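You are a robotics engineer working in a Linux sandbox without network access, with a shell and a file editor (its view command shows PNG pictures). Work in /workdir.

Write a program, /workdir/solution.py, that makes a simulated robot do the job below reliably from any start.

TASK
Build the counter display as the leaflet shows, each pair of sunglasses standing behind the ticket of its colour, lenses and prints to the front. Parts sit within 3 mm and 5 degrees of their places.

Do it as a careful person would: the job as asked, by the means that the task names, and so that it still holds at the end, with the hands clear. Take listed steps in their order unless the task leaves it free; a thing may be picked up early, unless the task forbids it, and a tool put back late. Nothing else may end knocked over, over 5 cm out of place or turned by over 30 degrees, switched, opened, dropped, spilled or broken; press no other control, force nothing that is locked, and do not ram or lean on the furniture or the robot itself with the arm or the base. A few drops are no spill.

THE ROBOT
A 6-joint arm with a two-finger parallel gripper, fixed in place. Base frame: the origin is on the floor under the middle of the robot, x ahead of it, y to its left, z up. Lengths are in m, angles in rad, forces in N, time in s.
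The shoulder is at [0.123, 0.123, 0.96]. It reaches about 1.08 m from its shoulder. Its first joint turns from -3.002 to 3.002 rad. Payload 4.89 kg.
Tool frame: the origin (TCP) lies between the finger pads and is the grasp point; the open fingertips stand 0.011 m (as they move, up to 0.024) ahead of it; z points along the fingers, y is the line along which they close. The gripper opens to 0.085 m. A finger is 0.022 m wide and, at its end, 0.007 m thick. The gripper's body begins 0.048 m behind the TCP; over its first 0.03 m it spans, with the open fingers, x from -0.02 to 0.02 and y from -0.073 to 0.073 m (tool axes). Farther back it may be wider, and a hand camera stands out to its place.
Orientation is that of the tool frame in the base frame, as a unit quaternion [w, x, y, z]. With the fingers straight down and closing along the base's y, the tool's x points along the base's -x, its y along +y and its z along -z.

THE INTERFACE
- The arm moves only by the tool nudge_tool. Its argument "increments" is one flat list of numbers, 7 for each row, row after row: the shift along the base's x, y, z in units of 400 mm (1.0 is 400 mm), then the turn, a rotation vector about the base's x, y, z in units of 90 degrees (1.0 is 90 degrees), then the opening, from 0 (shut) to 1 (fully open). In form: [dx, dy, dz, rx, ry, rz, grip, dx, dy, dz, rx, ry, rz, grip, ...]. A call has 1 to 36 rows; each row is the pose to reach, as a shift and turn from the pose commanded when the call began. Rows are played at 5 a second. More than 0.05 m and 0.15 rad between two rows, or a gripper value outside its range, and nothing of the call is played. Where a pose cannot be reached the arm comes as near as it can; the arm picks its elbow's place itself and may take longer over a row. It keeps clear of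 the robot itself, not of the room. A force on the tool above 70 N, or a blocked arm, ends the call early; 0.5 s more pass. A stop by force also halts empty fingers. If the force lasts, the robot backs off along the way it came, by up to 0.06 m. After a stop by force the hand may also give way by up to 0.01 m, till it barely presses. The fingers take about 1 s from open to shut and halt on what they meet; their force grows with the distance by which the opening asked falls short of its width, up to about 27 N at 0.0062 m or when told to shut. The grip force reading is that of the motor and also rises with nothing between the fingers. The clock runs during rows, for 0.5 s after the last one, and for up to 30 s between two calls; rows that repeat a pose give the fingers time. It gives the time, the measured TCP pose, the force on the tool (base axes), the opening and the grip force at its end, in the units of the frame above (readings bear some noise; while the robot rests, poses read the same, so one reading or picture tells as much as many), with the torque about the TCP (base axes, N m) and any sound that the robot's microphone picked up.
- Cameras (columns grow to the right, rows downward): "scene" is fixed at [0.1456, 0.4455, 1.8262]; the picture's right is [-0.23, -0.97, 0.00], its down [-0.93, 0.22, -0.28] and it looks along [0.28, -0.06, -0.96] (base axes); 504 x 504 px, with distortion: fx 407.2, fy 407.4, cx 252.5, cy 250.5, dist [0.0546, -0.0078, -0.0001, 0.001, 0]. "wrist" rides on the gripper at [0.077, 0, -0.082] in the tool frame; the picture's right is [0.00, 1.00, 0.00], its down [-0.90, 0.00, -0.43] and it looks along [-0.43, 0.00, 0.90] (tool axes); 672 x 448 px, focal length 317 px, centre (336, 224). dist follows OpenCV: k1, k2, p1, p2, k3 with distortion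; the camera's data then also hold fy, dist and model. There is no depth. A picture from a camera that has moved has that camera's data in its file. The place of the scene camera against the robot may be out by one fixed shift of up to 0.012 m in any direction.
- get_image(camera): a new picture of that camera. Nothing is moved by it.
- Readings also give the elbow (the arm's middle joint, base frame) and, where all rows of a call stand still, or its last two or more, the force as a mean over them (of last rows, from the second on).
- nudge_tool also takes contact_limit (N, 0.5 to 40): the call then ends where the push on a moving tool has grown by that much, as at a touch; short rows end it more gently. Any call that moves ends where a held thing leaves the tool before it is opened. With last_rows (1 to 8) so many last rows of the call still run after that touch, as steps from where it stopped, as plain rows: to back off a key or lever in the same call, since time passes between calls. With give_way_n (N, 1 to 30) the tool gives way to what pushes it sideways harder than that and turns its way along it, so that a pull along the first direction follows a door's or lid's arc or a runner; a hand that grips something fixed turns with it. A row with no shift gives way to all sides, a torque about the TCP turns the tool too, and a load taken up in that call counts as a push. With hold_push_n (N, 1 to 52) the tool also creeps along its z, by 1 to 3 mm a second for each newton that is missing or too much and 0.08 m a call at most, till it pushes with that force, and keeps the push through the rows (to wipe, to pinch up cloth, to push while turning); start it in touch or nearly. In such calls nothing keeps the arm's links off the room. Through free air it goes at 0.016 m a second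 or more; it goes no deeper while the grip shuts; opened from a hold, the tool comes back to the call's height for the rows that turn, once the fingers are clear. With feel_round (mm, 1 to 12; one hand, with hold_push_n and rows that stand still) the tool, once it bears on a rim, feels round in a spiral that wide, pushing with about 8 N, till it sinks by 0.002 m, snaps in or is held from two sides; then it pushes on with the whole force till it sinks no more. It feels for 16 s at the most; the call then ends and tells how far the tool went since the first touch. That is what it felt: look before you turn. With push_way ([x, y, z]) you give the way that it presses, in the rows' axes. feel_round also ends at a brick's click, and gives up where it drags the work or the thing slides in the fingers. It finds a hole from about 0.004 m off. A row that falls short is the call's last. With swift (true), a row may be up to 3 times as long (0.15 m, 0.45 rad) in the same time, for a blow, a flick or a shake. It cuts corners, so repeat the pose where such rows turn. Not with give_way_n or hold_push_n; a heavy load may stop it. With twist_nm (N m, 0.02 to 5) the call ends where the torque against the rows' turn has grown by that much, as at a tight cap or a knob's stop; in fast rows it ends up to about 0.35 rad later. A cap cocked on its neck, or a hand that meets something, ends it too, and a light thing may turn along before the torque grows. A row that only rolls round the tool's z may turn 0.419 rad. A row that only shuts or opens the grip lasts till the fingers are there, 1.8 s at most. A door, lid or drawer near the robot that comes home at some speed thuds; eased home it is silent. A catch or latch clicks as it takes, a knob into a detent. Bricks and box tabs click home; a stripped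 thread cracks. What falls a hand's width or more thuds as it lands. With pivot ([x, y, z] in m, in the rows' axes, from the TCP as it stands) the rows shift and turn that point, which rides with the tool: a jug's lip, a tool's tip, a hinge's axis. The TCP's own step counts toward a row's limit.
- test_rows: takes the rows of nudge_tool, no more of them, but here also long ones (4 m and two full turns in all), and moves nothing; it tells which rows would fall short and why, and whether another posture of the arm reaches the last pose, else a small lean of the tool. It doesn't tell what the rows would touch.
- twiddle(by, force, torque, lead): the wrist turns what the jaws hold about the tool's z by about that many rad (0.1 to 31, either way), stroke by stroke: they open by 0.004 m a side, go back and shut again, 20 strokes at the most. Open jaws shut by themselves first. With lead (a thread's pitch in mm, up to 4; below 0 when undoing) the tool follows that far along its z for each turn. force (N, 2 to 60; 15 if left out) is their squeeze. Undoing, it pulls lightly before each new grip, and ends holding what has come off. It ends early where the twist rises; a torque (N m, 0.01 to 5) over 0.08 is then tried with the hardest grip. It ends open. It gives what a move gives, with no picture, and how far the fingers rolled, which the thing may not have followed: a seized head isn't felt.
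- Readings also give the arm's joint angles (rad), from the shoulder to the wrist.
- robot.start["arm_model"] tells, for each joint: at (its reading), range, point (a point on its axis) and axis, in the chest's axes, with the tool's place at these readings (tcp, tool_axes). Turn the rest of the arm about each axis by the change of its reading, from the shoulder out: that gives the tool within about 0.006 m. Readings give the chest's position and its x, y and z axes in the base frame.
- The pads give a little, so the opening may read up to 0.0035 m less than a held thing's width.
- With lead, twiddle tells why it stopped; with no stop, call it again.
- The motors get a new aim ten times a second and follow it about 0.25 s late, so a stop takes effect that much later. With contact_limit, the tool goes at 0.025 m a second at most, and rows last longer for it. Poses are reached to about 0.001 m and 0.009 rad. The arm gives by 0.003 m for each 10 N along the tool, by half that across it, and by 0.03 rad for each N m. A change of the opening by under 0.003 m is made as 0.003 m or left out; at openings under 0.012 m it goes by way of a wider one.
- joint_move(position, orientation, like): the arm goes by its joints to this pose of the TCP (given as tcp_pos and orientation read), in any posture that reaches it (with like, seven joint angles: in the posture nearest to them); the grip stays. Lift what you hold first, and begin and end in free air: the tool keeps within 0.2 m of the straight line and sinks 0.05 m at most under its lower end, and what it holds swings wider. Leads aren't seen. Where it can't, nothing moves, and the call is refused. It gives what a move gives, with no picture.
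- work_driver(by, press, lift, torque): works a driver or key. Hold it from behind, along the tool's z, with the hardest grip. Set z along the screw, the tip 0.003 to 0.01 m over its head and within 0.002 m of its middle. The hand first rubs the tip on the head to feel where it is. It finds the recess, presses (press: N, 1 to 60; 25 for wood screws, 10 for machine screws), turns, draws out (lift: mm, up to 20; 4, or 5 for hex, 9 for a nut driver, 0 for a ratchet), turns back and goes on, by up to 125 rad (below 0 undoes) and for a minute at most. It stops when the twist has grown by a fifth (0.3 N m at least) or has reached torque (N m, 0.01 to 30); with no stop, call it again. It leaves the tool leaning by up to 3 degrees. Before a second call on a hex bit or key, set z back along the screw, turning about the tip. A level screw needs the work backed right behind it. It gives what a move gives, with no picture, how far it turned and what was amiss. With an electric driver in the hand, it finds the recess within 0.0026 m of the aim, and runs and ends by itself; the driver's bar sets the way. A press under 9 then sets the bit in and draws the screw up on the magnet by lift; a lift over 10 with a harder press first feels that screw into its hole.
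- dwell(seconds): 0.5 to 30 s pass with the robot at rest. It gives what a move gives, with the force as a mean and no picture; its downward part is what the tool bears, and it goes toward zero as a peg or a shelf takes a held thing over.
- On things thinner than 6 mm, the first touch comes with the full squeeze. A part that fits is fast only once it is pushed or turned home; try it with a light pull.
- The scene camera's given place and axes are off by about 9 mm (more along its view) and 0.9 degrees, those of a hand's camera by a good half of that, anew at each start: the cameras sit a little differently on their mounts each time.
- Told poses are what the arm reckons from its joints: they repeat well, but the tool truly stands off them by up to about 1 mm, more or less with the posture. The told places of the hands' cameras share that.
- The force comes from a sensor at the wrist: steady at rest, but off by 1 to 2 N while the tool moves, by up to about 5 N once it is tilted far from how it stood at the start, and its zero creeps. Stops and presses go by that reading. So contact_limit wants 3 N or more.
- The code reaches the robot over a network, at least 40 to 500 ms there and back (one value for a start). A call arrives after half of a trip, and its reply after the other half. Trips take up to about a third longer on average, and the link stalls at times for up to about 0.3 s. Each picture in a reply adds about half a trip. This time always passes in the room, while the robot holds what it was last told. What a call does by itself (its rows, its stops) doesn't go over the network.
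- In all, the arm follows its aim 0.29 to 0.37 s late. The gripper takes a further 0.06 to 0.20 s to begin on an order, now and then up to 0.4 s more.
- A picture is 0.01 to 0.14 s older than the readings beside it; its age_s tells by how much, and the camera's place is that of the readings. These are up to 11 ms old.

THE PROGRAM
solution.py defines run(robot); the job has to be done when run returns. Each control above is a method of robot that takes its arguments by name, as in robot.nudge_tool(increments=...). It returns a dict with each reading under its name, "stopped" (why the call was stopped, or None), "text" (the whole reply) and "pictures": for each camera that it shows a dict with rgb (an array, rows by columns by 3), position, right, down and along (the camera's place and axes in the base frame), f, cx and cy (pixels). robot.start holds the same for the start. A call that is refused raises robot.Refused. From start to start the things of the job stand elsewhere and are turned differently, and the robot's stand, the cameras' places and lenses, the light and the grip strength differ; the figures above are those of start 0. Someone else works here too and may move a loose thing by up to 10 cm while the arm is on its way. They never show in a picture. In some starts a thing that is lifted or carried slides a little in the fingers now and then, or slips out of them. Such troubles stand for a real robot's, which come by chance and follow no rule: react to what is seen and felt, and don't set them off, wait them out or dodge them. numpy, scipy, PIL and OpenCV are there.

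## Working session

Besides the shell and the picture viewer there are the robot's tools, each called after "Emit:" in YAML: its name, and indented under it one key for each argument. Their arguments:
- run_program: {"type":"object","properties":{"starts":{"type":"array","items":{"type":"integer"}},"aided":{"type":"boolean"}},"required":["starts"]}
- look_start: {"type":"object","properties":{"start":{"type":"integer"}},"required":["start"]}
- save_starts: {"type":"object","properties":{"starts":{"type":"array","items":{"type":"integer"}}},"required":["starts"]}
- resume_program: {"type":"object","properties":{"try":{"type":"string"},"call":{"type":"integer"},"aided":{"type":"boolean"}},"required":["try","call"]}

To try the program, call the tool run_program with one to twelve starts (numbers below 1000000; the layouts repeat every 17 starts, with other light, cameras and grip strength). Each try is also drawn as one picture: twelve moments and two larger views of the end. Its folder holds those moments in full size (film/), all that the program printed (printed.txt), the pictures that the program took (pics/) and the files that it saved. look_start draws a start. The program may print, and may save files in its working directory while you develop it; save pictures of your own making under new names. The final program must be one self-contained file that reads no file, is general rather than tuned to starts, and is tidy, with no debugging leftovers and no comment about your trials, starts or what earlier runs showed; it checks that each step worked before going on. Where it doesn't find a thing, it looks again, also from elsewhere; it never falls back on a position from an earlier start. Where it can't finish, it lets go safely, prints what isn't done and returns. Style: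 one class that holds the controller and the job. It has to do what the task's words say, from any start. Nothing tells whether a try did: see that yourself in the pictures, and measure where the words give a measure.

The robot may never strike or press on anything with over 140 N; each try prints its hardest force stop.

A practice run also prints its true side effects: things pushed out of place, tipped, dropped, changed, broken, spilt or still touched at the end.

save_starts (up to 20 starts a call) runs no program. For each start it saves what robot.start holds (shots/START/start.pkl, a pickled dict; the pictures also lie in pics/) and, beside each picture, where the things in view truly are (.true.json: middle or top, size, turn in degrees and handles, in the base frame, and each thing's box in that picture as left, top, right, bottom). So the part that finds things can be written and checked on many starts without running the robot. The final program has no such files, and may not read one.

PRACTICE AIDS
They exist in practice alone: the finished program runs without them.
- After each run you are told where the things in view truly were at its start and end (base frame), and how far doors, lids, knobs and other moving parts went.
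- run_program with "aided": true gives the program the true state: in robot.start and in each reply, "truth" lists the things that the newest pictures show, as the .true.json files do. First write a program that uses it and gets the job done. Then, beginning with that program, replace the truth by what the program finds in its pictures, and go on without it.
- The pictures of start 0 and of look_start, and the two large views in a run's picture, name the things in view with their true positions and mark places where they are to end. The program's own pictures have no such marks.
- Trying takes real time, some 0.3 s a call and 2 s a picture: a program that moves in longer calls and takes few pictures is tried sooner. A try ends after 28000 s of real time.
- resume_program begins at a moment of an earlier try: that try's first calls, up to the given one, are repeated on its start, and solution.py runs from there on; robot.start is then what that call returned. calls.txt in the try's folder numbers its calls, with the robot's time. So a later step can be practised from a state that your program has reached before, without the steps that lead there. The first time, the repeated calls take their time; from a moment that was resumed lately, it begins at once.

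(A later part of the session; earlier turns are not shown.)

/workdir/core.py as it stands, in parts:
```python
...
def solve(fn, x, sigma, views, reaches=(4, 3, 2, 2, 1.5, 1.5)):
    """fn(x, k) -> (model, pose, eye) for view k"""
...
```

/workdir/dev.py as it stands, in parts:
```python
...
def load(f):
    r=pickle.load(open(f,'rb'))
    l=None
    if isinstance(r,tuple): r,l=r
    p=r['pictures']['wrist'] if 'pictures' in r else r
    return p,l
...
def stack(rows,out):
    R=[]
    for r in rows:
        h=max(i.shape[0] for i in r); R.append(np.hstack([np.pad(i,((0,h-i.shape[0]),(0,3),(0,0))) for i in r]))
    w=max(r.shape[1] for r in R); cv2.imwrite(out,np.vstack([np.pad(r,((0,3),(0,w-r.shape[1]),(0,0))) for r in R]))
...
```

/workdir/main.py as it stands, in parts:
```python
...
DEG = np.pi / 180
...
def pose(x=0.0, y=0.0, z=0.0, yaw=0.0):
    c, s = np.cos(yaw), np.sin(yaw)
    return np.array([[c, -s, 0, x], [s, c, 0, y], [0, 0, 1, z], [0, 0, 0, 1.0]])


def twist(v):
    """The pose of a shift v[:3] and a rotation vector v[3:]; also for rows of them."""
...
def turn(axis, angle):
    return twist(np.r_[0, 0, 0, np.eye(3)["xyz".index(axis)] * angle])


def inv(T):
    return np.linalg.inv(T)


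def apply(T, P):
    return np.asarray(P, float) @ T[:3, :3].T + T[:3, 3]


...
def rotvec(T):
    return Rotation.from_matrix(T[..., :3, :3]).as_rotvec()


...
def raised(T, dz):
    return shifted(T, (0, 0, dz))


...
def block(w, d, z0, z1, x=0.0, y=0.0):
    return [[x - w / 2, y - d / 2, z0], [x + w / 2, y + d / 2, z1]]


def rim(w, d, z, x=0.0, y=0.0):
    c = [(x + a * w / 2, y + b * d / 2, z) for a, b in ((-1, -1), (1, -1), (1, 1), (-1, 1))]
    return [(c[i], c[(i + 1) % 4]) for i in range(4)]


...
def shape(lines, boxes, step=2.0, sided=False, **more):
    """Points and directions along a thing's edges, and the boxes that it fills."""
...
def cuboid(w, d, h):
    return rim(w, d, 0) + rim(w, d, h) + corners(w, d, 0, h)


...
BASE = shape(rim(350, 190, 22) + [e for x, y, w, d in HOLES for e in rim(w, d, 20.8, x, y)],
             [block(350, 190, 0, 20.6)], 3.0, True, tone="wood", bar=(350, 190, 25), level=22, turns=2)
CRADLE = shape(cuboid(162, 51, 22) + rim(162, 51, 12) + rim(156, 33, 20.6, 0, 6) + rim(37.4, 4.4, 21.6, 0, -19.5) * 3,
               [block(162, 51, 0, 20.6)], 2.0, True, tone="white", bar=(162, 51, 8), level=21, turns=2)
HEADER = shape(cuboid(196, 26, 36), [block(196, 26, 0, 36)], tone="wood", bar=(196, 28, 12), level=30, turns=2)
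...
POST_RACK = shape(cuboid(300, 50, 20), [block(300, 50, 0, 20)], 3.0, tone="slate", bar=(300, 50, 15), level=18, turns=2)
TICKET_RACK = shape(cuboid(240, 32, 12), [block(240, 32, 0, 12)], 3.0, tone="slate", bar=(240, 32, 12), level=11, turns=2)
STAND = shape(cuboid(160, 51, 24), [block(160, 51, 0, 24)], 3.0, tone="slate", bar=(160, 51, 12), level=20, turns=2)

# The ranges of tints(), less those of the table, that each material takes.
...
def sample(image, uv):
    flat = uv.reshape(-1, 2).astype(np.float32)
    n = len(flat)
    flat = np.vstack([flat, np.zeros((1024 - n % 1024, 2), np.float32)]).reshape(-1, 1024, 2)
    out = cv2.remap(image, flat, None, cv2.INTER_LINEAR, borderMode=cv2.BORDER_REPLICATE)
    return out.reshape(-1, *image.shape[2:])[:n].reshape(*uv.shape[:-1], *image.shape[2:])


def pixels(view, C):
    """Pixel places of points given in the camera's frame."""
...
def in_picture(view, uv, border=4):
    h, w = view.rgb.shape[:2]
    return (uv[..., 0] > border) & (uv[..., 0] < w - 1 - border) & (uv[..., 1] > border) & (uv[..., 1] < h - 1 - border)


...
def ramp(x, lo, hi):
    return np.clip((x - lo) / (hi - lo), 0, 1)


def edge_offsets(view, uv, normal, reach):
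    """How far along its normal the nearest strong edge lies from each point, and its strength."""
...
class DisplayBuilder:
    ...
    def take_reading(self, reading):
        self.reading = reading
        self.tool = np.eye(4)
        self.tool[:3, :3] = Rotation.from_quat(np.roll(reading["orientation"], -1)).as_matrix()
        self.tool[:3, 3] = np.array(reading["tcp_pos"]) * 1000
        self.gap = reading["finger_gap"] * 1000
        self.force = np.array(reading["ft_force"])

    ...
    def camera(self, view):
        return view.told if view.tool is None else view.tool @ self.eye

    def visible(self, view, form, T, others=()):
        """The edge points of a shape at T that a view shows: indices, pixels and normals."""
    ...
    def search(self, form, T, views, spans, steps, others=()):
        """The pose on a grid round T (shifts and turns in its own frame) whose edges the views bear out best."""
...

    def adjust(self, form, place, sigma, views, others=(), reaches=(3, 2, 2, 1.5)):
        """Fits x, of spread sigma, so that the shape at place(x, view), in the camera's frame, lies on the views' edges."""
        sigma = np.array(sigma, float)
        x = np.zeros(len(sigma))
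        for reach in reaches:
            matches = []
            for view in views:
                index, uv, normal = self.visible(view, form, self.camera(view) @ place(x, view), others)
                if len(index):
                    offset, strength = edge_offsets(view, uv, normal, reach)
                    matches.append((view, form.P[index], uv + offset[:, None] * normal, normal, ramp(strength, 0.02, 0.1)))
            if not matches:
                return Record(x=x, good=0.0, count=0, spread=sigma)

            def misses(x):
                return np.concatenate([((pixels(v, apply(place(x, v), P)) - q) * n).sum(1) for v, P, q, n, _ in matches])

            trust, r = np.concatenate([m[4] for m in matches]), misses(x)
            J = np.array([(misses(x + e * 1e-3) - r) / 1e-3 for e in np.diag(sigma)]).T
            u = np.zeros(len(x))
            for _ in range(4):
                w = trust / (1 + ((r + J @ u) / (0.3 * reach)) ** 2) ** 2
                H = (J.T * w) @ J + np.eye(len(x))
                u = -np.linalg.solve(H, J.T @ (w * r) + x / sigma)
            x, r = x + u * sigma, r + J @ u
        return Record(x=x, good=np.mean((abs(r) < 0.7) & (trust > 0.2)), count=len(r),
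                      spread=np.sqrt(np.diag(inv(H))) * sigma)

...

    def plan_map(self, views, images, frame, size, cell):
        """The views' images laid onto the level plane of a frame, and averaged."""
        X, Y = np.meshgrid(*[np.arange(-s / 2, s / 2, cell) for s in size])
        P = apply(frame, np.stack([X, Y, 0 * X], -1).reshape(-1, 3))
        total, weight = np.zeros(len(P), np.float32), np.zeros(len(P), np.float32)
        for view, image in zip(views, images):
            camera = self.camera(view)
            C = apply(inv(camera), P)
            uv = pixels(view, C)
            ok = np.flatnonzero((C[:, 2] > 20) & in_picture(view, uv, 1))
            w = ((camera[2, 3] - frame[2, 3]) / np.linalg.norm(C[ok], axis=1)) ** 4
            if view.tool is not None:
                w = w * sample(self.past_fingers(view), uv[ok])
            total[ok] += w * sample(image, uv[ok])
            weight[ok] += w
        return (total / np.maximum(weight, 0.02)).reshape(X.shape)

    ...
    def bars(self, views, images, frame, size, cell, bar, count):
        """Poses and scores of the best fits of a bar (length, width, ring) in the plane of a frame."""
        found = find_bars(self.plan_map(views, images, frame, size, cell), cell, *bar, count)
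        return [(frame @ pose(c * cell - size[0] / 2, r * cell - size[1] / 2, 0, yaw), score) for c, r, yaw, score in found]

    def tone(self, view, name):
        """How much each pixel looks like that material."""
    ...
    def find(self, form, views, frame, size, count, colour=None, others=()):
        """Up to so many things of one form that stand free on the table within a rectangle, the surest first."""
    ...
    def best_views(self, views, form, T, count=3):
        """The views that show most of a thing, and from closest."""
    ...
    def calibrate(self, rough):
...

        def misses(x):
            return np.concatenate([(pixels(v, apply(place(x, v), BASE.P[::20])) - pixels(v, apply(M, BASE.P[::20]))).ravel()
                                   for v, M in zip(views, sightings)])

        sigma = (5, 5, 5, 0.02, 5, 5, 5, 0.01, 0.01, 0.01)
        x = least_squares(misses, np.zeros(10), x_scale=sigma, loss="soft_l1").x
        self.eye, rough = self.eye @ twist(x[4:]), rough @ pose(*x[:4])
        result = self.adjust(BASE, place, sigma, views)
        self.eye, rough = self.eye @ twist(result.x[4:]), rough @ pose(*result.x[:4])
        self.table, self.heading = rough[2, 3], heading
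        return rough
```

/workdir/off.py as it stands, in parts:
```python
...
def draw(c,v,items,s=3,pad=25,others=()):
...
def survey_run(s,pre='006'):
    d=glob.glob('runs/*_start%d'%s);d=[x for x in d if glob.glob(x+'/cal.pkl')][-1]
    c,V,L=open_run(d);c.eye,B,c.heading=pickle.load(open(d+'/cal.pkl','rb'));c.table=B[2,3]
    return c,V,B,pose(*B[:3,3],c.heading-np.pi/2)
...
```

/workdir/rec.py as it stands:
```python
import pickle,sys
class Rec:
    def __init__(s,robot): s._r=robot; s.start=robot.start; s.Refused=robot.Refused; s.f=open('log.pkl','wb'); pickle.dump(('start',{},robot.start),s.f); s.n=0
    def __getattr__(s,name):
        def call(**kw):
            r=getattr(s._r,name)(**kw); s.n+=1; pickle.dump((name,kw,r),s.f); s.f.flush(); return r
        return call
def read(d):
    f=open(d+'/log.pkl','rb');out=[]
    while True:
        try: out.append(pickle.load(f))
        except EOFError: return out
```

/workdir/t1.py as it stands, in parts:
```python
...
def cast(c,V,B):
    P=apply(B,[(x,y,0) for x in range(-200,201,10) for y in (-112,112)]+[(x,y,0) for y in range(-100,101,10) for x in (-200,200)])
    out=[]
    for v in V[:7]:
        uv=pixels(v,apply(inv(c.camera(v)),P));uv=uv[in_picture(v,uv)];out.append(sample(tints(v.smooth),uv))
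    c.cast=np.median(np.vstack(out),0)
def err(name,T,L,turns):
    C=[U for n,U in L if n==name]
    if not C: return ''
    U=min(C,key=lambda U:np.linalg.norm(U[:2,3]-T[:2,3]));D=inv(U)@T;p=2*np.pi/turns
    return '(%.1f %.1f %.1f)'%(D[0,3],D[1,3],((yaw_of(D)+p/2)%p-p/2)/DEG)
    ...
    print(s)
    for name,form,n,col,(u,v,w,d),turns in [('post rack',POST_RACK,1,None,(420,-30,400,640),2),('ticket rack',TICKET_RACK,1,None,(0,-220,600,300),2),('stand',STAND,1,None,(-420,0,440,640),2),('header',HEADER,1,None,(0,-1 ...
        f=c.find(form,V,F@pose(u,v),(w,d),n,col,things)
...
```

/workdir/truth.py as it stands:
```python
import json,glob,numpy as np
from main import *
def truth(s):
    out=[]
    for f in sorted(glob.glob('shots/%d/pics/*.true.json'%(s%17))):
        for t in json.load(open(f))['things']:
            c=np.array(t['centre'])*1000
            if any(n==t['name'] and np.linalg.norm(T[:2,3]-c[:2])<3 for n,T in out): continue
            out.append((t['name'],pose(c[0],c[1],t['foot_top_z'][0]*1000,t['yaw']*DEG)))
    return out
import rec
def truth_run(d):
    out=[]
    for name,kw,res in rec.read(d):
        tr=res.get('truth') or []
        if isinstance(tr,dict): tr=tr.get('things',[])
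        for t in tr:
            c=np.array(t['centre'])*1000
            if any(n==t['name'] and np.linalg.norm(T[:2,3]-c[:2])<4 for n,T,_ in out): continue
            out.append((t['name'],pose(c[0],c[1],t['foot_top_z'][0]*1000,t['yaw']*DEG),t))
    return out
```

```bash
cd /workdir; python3 - <<'E'
s=open('main.py').read()
a=s.index('    def adjust');b=s.index('    def plan_map')
s=s[:a]+'''    def adjust(self, sightings, sigma, reaches=(3, 2, 2, 1.5)):
        """Fits x, of spread sigma, so that shapes lie on the pictures' edges.

        A sighting holds a view, a shape, the shape's pose in that camera's frame as a function of x,
        and the things that may hide it.
        """
        sigma = np.add(sigma, 1e-6)
        x = np.zeros(len(sigma))
        for reach in reaches:
            rows = []
            for view, form, place, others in sightings:
                M = place(x)
                index, uv, normal = self.visible(view, form, self.camera(view) @ M, others)
                if len(index):
                    offset, strength = edge_offsets(view, uv, normal, reach)
                    nudged = np.array([place(x + e) for e in np.diag(sigma * 1e-3)])
                    moved = pixels(view, form.P[index] @ nudged[:, :3, :3].transpose(0, 2, 1) + nudged[:, None, :3, 3])
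                    rows.append(np.c_[-offset, ramp(strength, 0.02, 0.1), ((moved - uv) * normal).sum(2).T / 1e-3])
            if not rows:
                return Record(x=x, good=0.0, count=0, spread=sigma)
            r, trust, J = np.split(np.vstack(rows), [1, 2], axis=1)
            r, trust, u = r[:, 0], trust[:, 0], np.zeros(len(x))
            for _ in range(4):
                w = trust / (1 + ((r + J @ u) / (0.3 * reach)) ** 2) ** 2
                H = (J.T * w) @ J + np.eye(len(x))
                u = -np.linalg.solve(H, J.T @ (w * r) + x / sigma)
            x, r = x + u * sigma, r + J @ u
        return Record(x=x, good=np.mean((abs(r) < 0.7) & (trust > 0.2)), count=len(r),
                      spread=np.sqrt(np.diag(inv(H))) * sigma)

    def fit(self, form, T, views, sigma, others=(), **options):
        """The pose near T, within the spreads sigma in its own frame, that fits the views' edges."""
        result = self.adjust([(view, form, lambda x, M=inv(self.camera(view)) @ T: M @ twist(x), others) for view in views],
                             sigma, **options)
        result.T = T @ twist(result.x)
        return result

    def fit_mount(self, things, views):
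        """Refines the hand camera's mount, the table's height and the poses of things that rest on it, all at once."""
        def place(x, view, i):
            return inv(view.tool @ self.eye @ twist(x[:6])) @ things[i].T @ pose(*x[7 + 3 * i:9 + 3 * i], x[6], x[9 + 3 * i])

        result = self.adjust([(view, thing.form, lambda x, view=view, i=i: place(x, view, i), ())
                              for view in views for i, thing in enumerate(things)],
                             (5, 5, 5, 0.01, 0.01, 0.01, 3) + (5, 5, 0.02) * len(things), (5, 4, 3, 2, 1.5))
        x = result.x
        self.eye, self.table = self.eye @ twist(x[:6]), self.table + x[6]
        for i, thing in enumerate(things):
            thing.T = thing.T @ pose(*x[7 + 3 * i:9 + 3 * i], x[6], x[9 + 3 * i])
        return result

'''+s[b:]
s=s.replace('''        result = self.adjust(BASE, place, sigma, views)
        self.eye, rough = self.eye @ twist(result.x[4:]), rough @ pose(*result.x[:4])
        self.table, self.heading = rough[2, 3], heading
        return rough''','''        self.table, self.heading = rough[2, 3], heading
        return rough''')
open('main.py','w').write(s)
E
cat > t2.py <<'E'
from t1 import *
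for s in map(int,sys.argv[1:]):
    c,V,B,F=survey_run(s);cast(c,V,B);L=truth(s);t0=time.time()
    things=[Record(form=BASE,T=B)]
    for name,form,n,col,(u,v,w,d),turns in [('post rack',POST_RACK,1,None,(420,-30,400,640),2),('ticket rack',TICKET_RACK,1,None,(0,-220,600,300),2),('header',HEADER,1,None,(0,-180,600,300),2),('display cradle',CRADLE,4,None,(-340,0,500,760),1)]:
        things+=c.find(form,V,F@pose(u,v),(w,d),n,col,things)[:n]
    t0=time.time();r=c.fit_mount(things,V)
    print(s,'%.1fs'%(time.time()-t0),'%.2f'%r.good,r.x[:3],r.x[3:6]/DEG,'%.1f'%c.table,err('display base',things[0].T,L,1),*[err('display cradle',t.T,L,1) for t in things[4:]])
    o=[]
    for v in V:
        f=c.fit(BASE,things[0].T,[v],(3,3,3,0,0,.01))
        if f.count>200:o.append(np.r_[f.x[:3],f.x[5]/DEG])
    print('   rms',np.sqrt((np.array(o)**2).mean(0)))
E
python3 t2.py 17 18 19 20 21 22 23 24 25
```

```text
17 0.8s 0.86 [-0.07 -0.17  0.02] [-0.03  0.   -0.07] 739.8 (-0.1 0.2 -0.5) (-1.6 0.9 -0.0) (-0.8 0.7 -0.2) (1.3 -0.1 0.1) (0.4 -0.1 -0.4)
   rms [0.14 0.29 0.38 0.03]
18 0.8s 0.87 [0.07 0.09 0.33] [ 0.03 -0.01 -0.02] 739.9 (0.6 0.0 -0.0) (-0.1 0.5 -0.3) (0.6 0.3 0.3) (-0.4 -0.4 -0.1) (0.1 0.6 0.4)
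   rms [0.22 0.21 0.22 0.02]
19 0.8s 0.77 [-0.13 -0.31  0.34] [-0.03  0.01  0.03] 739.5 (1.0 -0.0 0.2) (1.2 1.0 -0.5) (0.8 -1.8 -0.3) (1.6 0.4 -0.5) (1.4 0.1 -0.5)
   rms [0.26 0.26 0.37 0.03]
20 0.8s 0.80 [-0.05 -0.17  0.5 ] [-0.03 -0.    0.03] 739.9 (0.5 0.8 0.4) (-1.2 0.0 -0.1) (1.2 0.9 -0.4) (1.0 1.0 -0.2) (1.1 0.9 0.3)
   rms [0.22 0.18 0.18 0.02]
21 0.8s 0.82 [-0.1  -0.43 -0.01] [-0.08  0.04 -0.29] 740.2 (0.7 0.6 -0.1) (0.9 -1.2 -0.2) (0.0 -1.0 -0.1) (1.1 0.5 -0.5) (-0.9 -1.3 -0.2)
   rms [0.15 0.19 0.25 0.03]
22 0.8s 0.86 [ 0.06 -0.5   0.49] [-0.08 -0.   -0.12] 739.7 (-0.2 0.2 -0.4) (-0.4 -0.0 -0.4) (-0.4 -0.0 -0.2) (-0.4 0.7 0.4) (0.5 -0.5 0.3)
   rms [0.24 0.18 0.29 0.04]
23 0.8s 0.82 [ 0.56  0.2  -0.1 ] [ 0.03 -0.11  0.15] 739.4 (0.1 0.1 0.2) (0.1 -0.3 0.1) (-1.2 0.1 -0.3) (-0.4 0.4 0.2) (-0.5 -0.1 0.1)
   rms [0.13 0.34 0.5  0.02]
24 0.7s 0.82 [-0.32 -0.11  0.06] [-0.01  0.04  0.09] 739.6 (0.7 0.4 0.4) (-0.2 0.6 0.6) (-0.2 0.5 0.0) (-0.3 0.3 0.1) (-0.3 -0.2 -0.3)
   rms [0.19 0.23 0.22 0.02]
25 0.8s 0.79 [-0.54 -0.08  0.1 ] [-0.01  0.02  0.57] 740.6 (-0.6 1.2 -0.2) (-1.0 0.8 0.5) (1.6 0.1 0.2) (-1.7 1.7 0.2) (-1.0 1.5 0.2)
   rms [0.2  0.31 0.58 0.02]
```

```bash
cd /workdir; cat > t3.py <<'E'
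from t1 import *
rows=[]
for s in map(int,sys.argv[1:]):
    c,V,B,F=survey_run(s);cast(c,V,B);L=truth(s);t0=time.time()
    things=[Record(form=BASE,T=B)]
    for name,form,n,col,(u,v,w,d),turns in [('post rack',POST_RACK,1,None,(420,-30,400,640),2),('ticket rack',TICKET_RACK,1,None,(0,-220,600,300),2),('header',HEADER,1,None,(0,-180,600,300),2),('display cradle',CRADLE,4,None,(-340,0,500,760),1)]:
        things+=c.find(form,V,F@pose(u,v),(w,d),n,col,things)[:n]
    c.fit_mount(things,V);F[2,3]=c.table
    R=things[1].T
    o=[]
    for x in range(-125,126,50):
        q=[]
        for form,yaw in ((TALL_POST,0),(UPRIGHT,np.pi/2),(SHORT_POST,0)):
            T=R@pose(x,0,6,yaw);vs=c.best_views(V,form,T)
            T,sc=c.search(form,T,vs,(1,1,0,0.02,0.02,0),(1,1,1,0.01,0.01,1),[things[1]])
            f=c.fit(form,T,vs,(.5,.5,.5,.01,.01,.02),[things[1]]);q.append('%.2f'%f.good)
        o.append('/'.join(q))
    print(s,*o)
    st=c.find(STAND,V,F@pose(-420,0),(440,640),1,None,things)[0]
    T=st.T@pose(0,0,5);vs=c.best_views(V,MIRROR,T)
    T,sc=c.search(MIRROR,T,vs,(8,2,2,0.08,0,0.02),(2,2,2,0.01,1,0.02),[st])
    f=c.fit(MIRROR,T,vs,(3,1,2,.03,.002,.02),[st]);D=inv(st.T)@f.T
    print('  mirror',sc,f.good,D[:3,3],rotvec(D)/DEG)
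    rows.append([draw(c,v,[(MIRROR,f.T),(STAND,st.T)],2,15) for v in vs[1:]])
    R=things[2].T;o=[]
    for x in (-90,-30,30,90):
        T=R@pose(x,0,5);vs=c.best_views(V,TICKET,T)
        f=c.fit(TICKET,T,vs,(1,1,.5,.03,.002,.02),[things[2]])
        sc=[np.mean([sample(c.tone(v,k),pixels(v,apply(inv(c.camera(v))@f.T,[(x,0,22) for x in range(-14,15,2)]))).mean() for v in vs]) for k in COLOURS]
        o.append('%.2f %s'%(f.good,np.round(sc,1)))
    print('  ',*o)
stack([sum(rows[i:i+2],[]) for i in range(0,len(rows),2)],'v/a.png')
E
python3 t3.py 17 18 19 20 22 23
```

```text
17 0.27/0.17/0.26 0.25/0.18/0.31 0.76/0.35/0.37 0.73/0.32/0.34 0.37/0.71/0.39 0.42/0.72/0.49
  mirror 0.5217201768859359 0.706984667802385 [ 0.32 -1.89  2.62] [-4.59 -0.01  0.06]
   0.88 [0.  0.  0.  0.8] 0.91 [0.  0.  0.7 0. ] 0.83 [0.  0.3 0.  0. ] 0.97 [0.9 0.  0.  0. ]
18 0.14/0.11/0.22 0.19/0.11/0.26 0.79/0.23/0.35 0.71/0.29/0.40 0.37/0.70/0.41 0.41/0.82/0.45
  mirror 0.4393455745937588 0.680089485458613 [0.12 0.61 4.1 ] [-3.3  -0.01  0.21]
   0.90 [0.9 0.  0.  0. ] 0.88 [0.  0.6 0.  0. ] 0.88 [0.  0.  0.8 0. ] 0.76 [0.  0.  0.  0.5]
19 0.15/0.15/0.21 0.16/0.15/0.27 0.68/0.36/0.43 0.61/0.31/0.45 0.27/0.65/0.31 0.45/0.60/0.33
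  mirror 0.4233729392970534 0.6080246913580247 [ 0.35 -1.44  3.19] [-4.34  0.01  0.14]
   0.90 [0.9 0.  0.  0. ] 0.81 [0.  0.6 0.  0. ] 0.73 [0.  0.  0.9 0. ] 0.80 [0.  0.  0.  0.8]
20 0.14/0.14/0.17 0.30/0.10/0.22 0.66/0.28/0.39 0.61/0.26/0.33 0.34/0.53/0.25 0.27/0.69/0.33
  mirror 0.48175523412509225 0.6157556270096463 [ 0.22 -0.41 10.17] [-3.36  0.03  1.01]
   0.89 [0.7 0.  0.  0. ] 0.92 [0.  0.7 0.  0. ] 0.69 [0.  0.  0.8 0. ] 0.73 [0.  0.  0.  0.8]
22 0.15/0.09/0.31 0.32/0.15/0.17 0.77/0.26/0.33 0.71/0.20/0.37 0.40/0.66/0.26 0.50/0.76/0.30
  mirror 0.4757698366305972 0.7486725663716814 [0.51 1.68 3.95] [-2.96 -0.01 -0.17]
   0.99 [0.8 0.  0.  0. ] 1.00 [0.  0.6 0.  0. ] 0.81 [0.  0.  0.9 0. ] 0.76 [0.  0.  0.  0.8]
23 0.14/0.12/0.26 0.20/0.07/0.15 0.66/0.27/0.28 0.62/0.23/0.25 0.33/0.70/0.33 0.37/0.68/0.16
  mirror 0.4121843615608036 0.6229508196721312 [0.55 1.75 7.08] [-2.53 -0.01  0.16]
   0.85 [0.  0.  0.  0.9] 0.75 [0.  0.  0.8 0. ] 0.84 [0.  0.7 0.  0. ] 0.78 [1. 0. 0. 0.]
```

View /workdir/v/a.png

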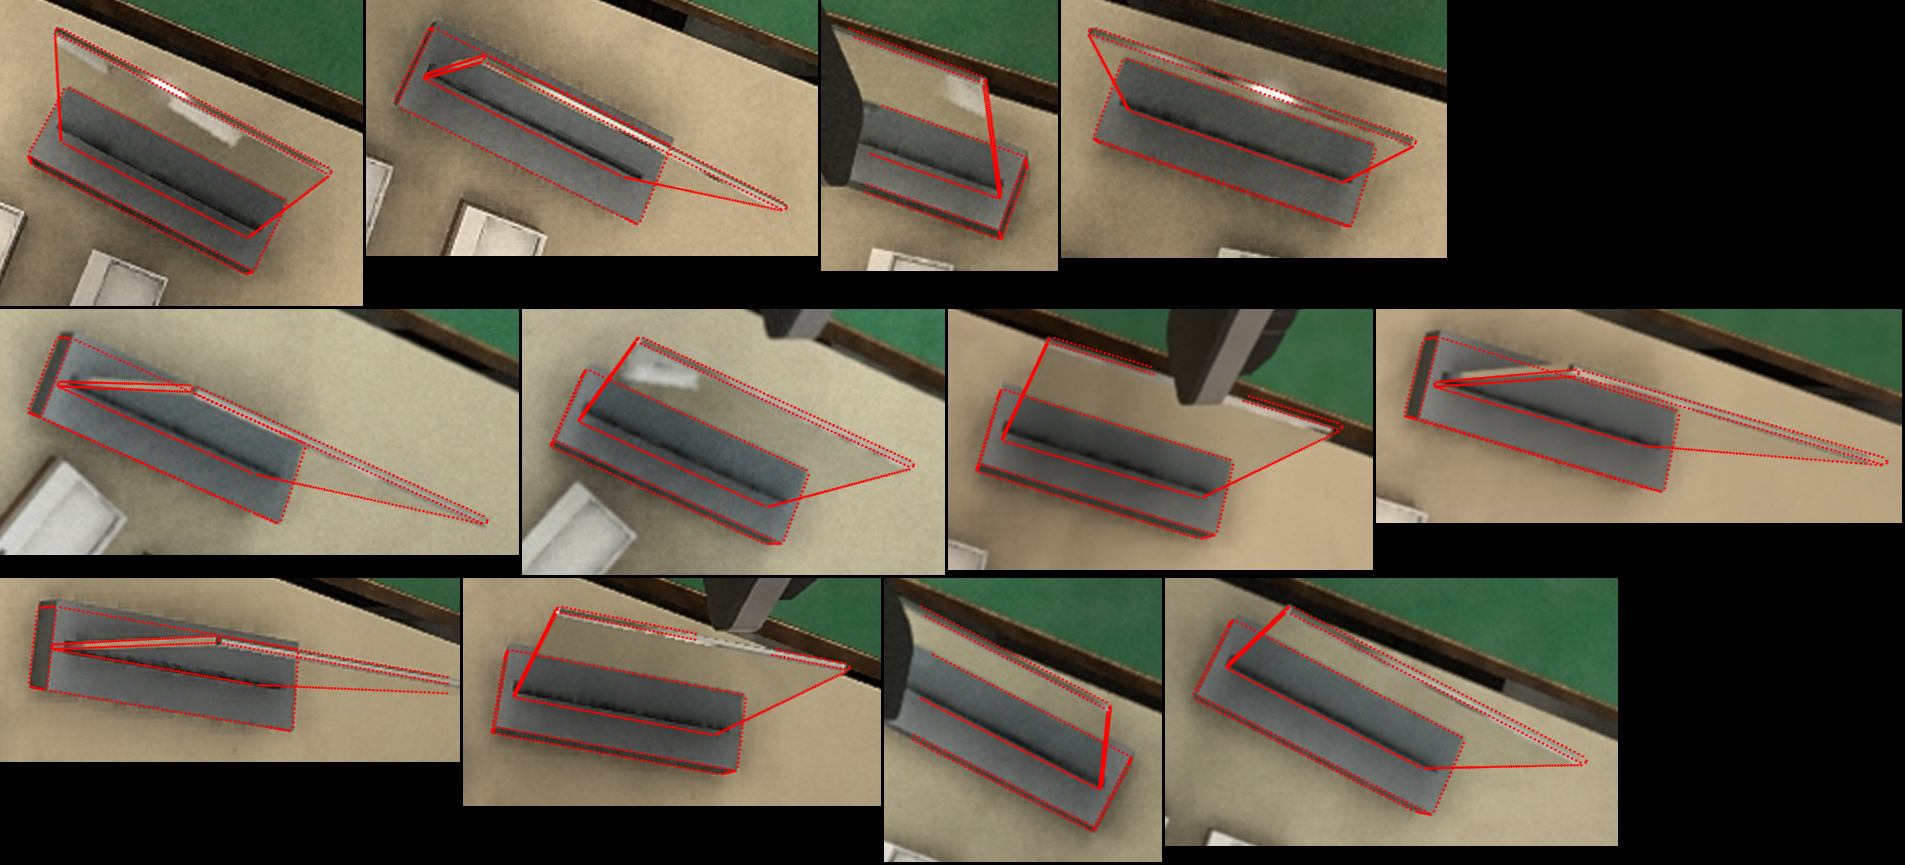

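```bash
cd /workdir; cat >> off.py <<'E'
def orth(c,v,T,plane,k,xr,yr,s=4,grid=10):
    xs=np.arange(xr[0],xr[1],1/s);ys=np.arange(yr[1],yr[0],-1/s)
    X,Y=np.meshgrid(xs,ys);Z=np.full_like(X,k)
    P=np.stack({'z':(X,Y,Z),'y':(X,Z,Y),'x':(Z,X,Y)}[plane],-1)
    uv=pixels(v,apply(inv(c.camera(v))@T,P)).astype(np.float32)
    im=cv2.remap(np.ascontiguousarray(v.rgb[...,::-1]),uv[...,0],uv[...,1],cv2.INTER_CUBIC)
    im=np.clip(im*220/max(np.percentile(im,99),1),0,255).astype(np.uint8)
    for x in range(int(np.ceil(xr[0]/grid))*grid,int(xr[1]),grid):
        u=int(round((x-xr[0])*s)); im[::6,u]=(0,0,255); cv2.putText(im,str(x),(u-8,12),0,0.4,(255,0,0))
    for y in range(int(np.floor(yr[1]/grid))*grid,int(yr[0]),-grid):
        v_=int(round((yr[1]-y)*s)); im[v_,::6]=(0,0,255); cv2.putText(im,str(y),(0,v_+4),0,0.4,(255,0,0))
    return im
E
cat > t4.py <<'E'
from t1 import *
rows=[]
for s in map(int,sys.argv[1:]):
    c,V,B,F=survey_run(s);cast(c,V,B)
    things=[Record(form=BASE,T=B)]
    things+=c.find(CRADLE,V,F@pose(-340,0),(500,760),4,None,things)[:4]
    c.fit_mount(things,V);F[2,3]=c.table
    st=c.find(STAND,V,F@pose(-420,0),(440,640),1,None,things)[0]
    print([apply(inv(st.T),c.camera(v)[:3,3]).round() for v in V[8:11]])
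    rows.append([orth(c,v,st.T,'z',24,(-95,95),(-45,45),3.4) for v in V[8:11]])
stack(rows,'v/a.png')
E
python3 t4.py 22 24 25 17
```

```text
[array([-108., -104.,  417.]), array([-274.,  -21.,  398.]), array([-396., -280.,  393.])]
[array([-82., -71., 417.]), array([-278.,   -3.,  398.]), array([-399., -266.,  393.])]
[array([ -39., -117.,  418.]), array([-213., -147.,  397.]), array([-150., -430.,  394.])]
[array([   7., -100.,  418.]), array([-123.,  -20.,  398.]), array([-167., -305.,  394.])]
```

View /workdir/v/a.png

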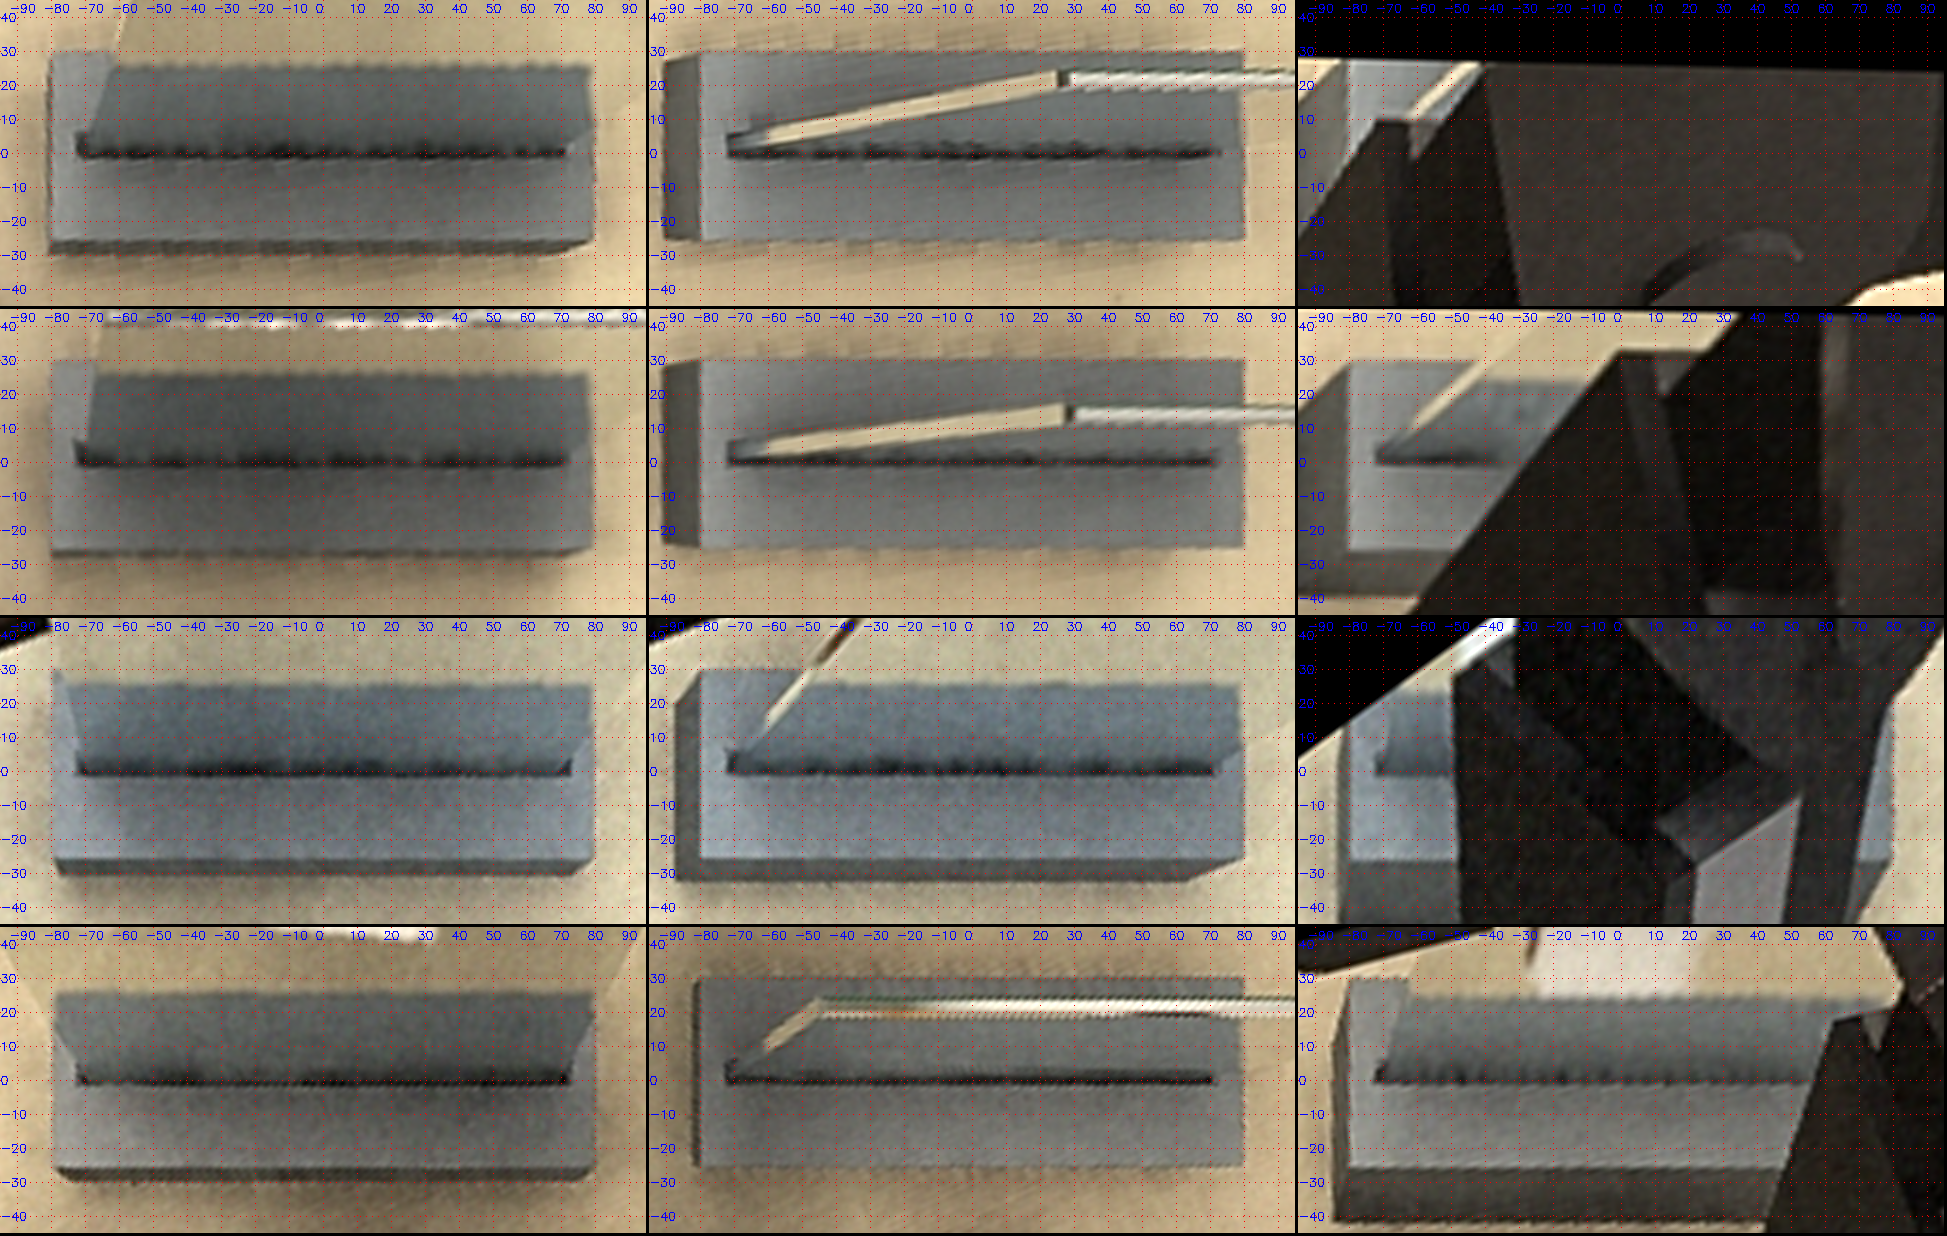

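```bash
cd /workdir; python3 - <<'E'
s=open('main.py').read()
s=s.replace('''STAND = shape(cuboid(160, 51, 24), [block(160, 51, 0, 24)], 3.0, tone="slate", bar=(160, 51, 12), level=20, turns=2)
''','''STAND = shape(cuboid(160, 56, 24) + rim(144, 7, 24), [block(160, 56, 0, 24)], 3.0,
              tone="slate", bar=(160, 54, 12), level=20, turns=2)
SHEET = pose(z=45) @ turn("x", 60 * DEG)
PLAN = shape(apply(SHEET, rim(126, 68.4, 0)), [block(126, 1, -2, -1)], tone="wood", bar=(126, 70, 12), level=45, turns=1)
LEAFLET = Record(boxes=np.array([block(440, 316, -60, 0, -98, 102)]))
''')
open('main.py','w').write(s)
E
cat > t5.py <<'E'
from t1 import *
rows=[]
for s in map(int,sys.argv[1:]):
    c,V,B,F=survey_run(s);cast(c,V,B)
    v=V[0];res=[]
    for T,sc in c.bars([v],[c.tone(v,'wood')],F@pose(0,230,45),(500,200),4.0,PLAN.bar,3):
        T=raised(T,-45)
        if T[:2,0]@F[:2,0]<0: T=T@pose(yaw=np.pi)
        T,q=c.search(PLAN,T,[v],(16,20,0,0,0,.2),(2,2,1,1,1,.03))
        res.append((q,sc,T))
    q,sc,T=max(res,key=lambda r:r[0])
    f=c.fit(PLAN,T,[v,V[3],V[7]],(3,3,1,.02,.005,.03))
    print(s,[(round(r[0],2),round(r[1],2)) for r in res],f.good,(inv(F)@f.T)[:3,3],rotvec(inv(F)@f.T)/DEG)
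    rows.append(orth(c,V[7],f.T@SHEET,'z',0,(-70,70),(-40,40),4.5))
stack([rows[:3],rows[3:6],rows[6:]],'v/a.png')
E
python3 t5.py 17 18 19 20 21 22 23 24 25
```

```text
17 [(np.float64(0.36), np.float32(0.16)), (np.float64(0.38), np.float32(0.14)), (np.float64(0.87), np.float32(0.1))] 1.0 [180.   169.57   0.44] [-0.24  0.05  0.85]
18 [(np.float64(0.84), np.float32(0.4)), (np.float64(0.26), np.float32(0.13)), (np.float64(0.34), np.float32(0.12))] 1.0 [ 36.2  194.5    0.64] [-0.23 -0.09  5.6 ]
19 [(np.float64(0.82), np.float32(0.37)), (np.float64(0.34), np.float32(0.12)), (np.float64(0.26), np.float32(0.12))] 1.0 [ 92.94 171.37  -0.03] [ 0.1  -0.11 -4.46]
20 [(np.float64(0.82), np.float32(0.42)), (np.float64(0.2), np.float32(0.13)), (np.float64(0.28), np.float32(0.13))] 1.0 [ 91.93 212.21   1.04] [-0.   -0.02 -3.93]
21 [(np.float64(0.88), np.float32(0.3)), (np.float64(0.27), np.float32(0.16)), (np.float64(0.36), np.float32(0.14))] 0.9234234234234234 [125.86 185.91   0.28] [-0.51 -0.17 -2.08]
22 [(np.float64(0.85), np.float32(0.38)), (np.float64(0.29), np.float32(0.11)), (np.float64(0.34), np.float32(0.11))] 0.9776632302405498 [ 49.03 197.66   0.41] [-0.55 -0.11  8.02]
23 [(np.float64(0.33), np.float32(0.16)), (np.float64(0.4), np.float32(0.13)), (np.float64(0.62), np.float32(0.11))] 0.3843537414965986 [170.12 188.77  -0.04] [ 0.61  0.06 10.08]
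24 [(np.float64(0.78), np.float32(0.37)), (np.float64(0.21), np.float32(0.16)), (np.float64(0.34), np.float32(0.12))] 0.9372384937238494 [109.08 168.64   0.46] [-0.53 -0.03  0.08]
25 [(np.float64(0.3), np.float32(0.15)), (np.float64(0.17), np.float32(0.11)), (np.float64(0.13), np.float32(0.05))] 0.25257731958762886 [ 16.73 199.81   0.23] [ -0.17   0.05 -20.2 ]
```

View /workdir/v/a.png

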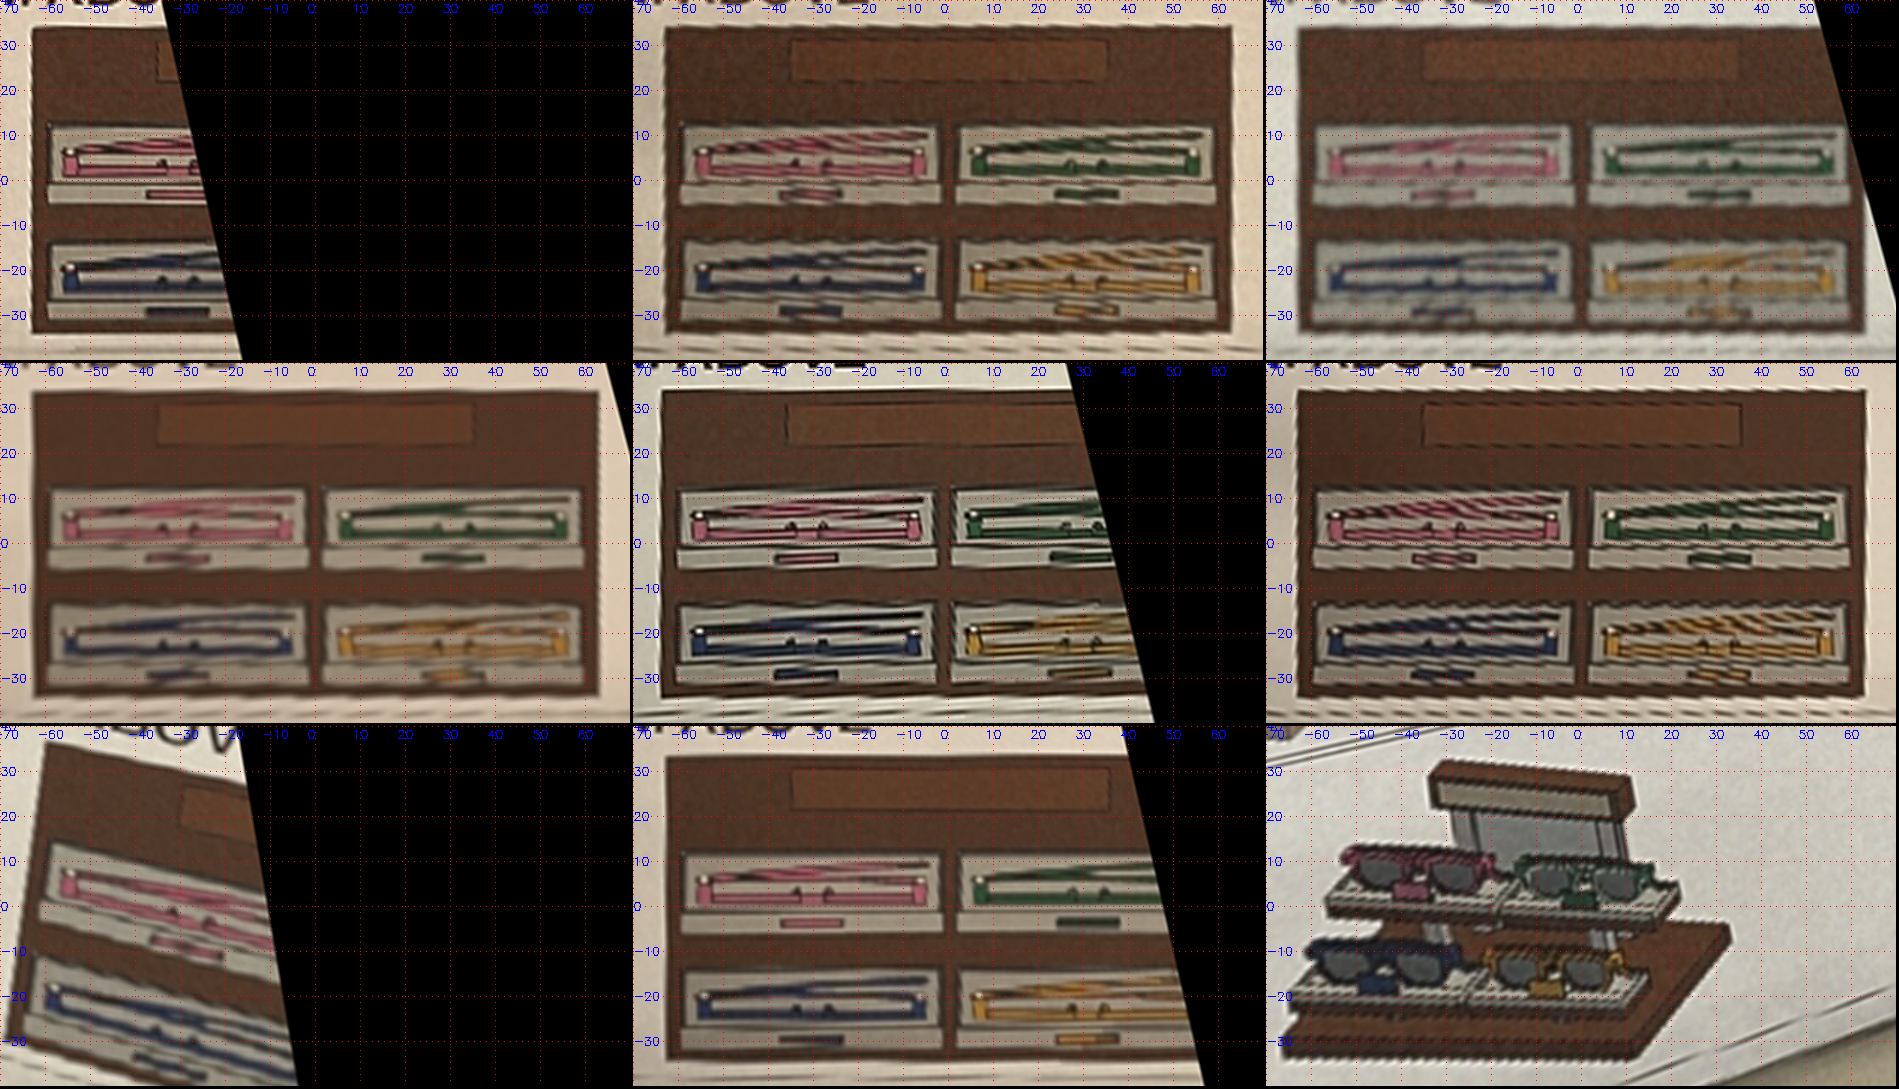

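```bash
cd /workdir; ls runs/006_start22/film; python3 -c "
import cv2,glob
from dev import stack
f=sorted(glob.glob('runs/006_start22/film/*'));print(cv2.imread(f[0]).shape)
ims=[cv2.imread(f[i]) for i in (2,3,5,7)]
stack([ims[:2],ims[2:]],'v/a.png')"
```

```text
00_0s.png
01_6s.png
02_14s.png
03_20s.png
04_29s.png
05_40s.png
06_40s.png
07_48s.png
08_55s.png
09_60s.png
10_66s.png
11_67s.png
(400, 640, 3)
```

View /workdir/v/a.png

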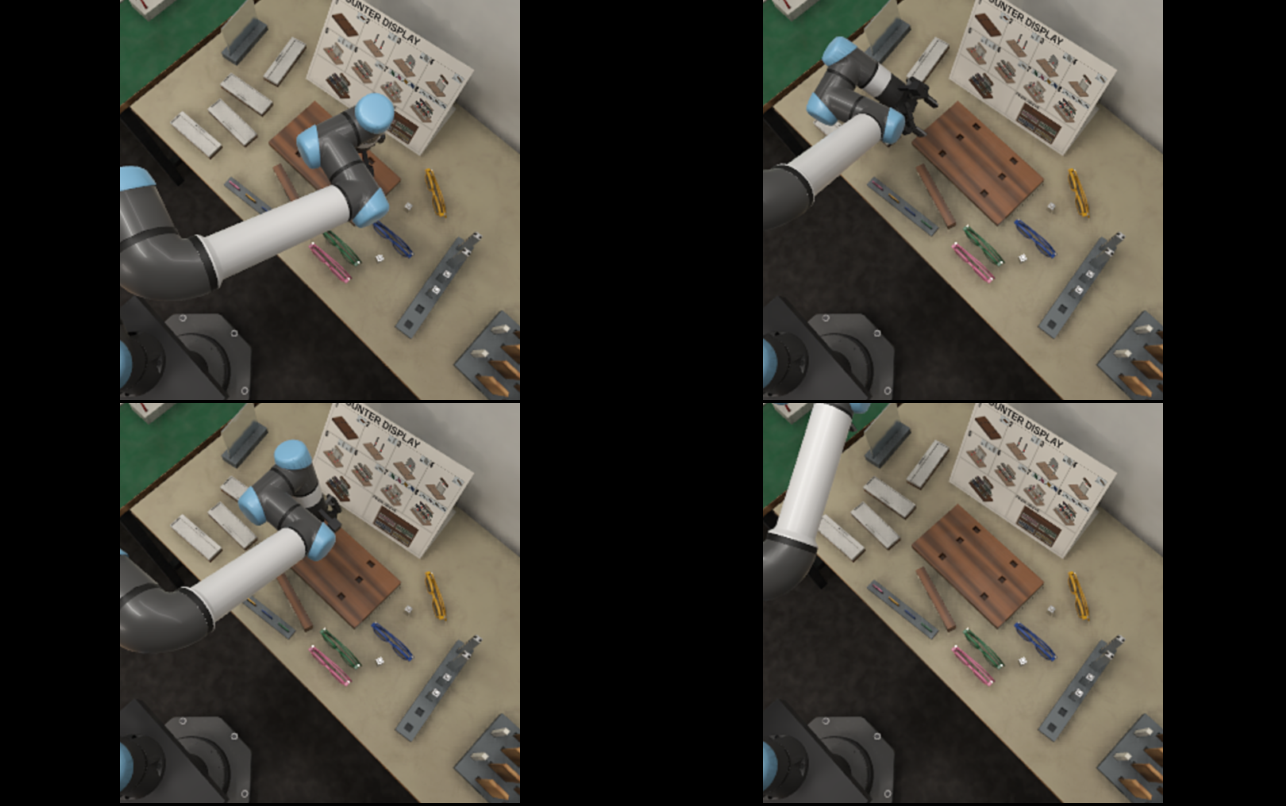

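```bash
cd /workdir; python3 - <<'E'
from t1 import *
L=rec.read('runs/006_start22');print(L[3][2]['orientation'],L[3][2]['tcp_pos'],L[2][2]['pictures']['wrist']['right'] if 'wrist' in L[2][2].get('pictures',{}) else '');print(L[3][2]['text'])
rows=[]
for s in (17,19,20,23):
    c,V,B,F=survey_run(s);cast(c,V,B)
    R=c.find(TICKET_RACK,V,F@pose(0,-220),(600,300),1)[0].T
    H=c.find(HEADER,V,F@pose(0,-180),(600,300),1,None,[Record(form=BASE,T=B)])[0].T
    row=[]
    for T,y,xr,zr,sc in ((R,1.5,(-115,115),(5,35),2.2),(H,13,(-105,105),(-3,39),2.2)):
      for sg in (0,np.pi):
        U=T@pose(yaw=sg)
        def q(v):
            e=apply(inv(U),c.camera(v)[:3,3]);return -e[1]/(e@e)*in_picture(v,pixels(v,apply(inv(c.camera(v))@U,[(-80,0,20),(80,0,20)]))).all()
        v=max(V,key=q);row.append(orth(c,v,U,'y',-y,xr,zr,sc,1000))
    rows.append(row)
import dev
ims=[np.ascontiguousarray(dev.load('runs/004_start1/%s.pkl'%n)[0]['rgb'][::-1,::-1,::-1]) for n in ('t0','t1','hd1')]
stack(rows+[ims],'v/a.png')
E
```

```text
Traceback (most recent call last):
  File "<stdin>", line 2, in <module>
KeyError: 'orientation'
```

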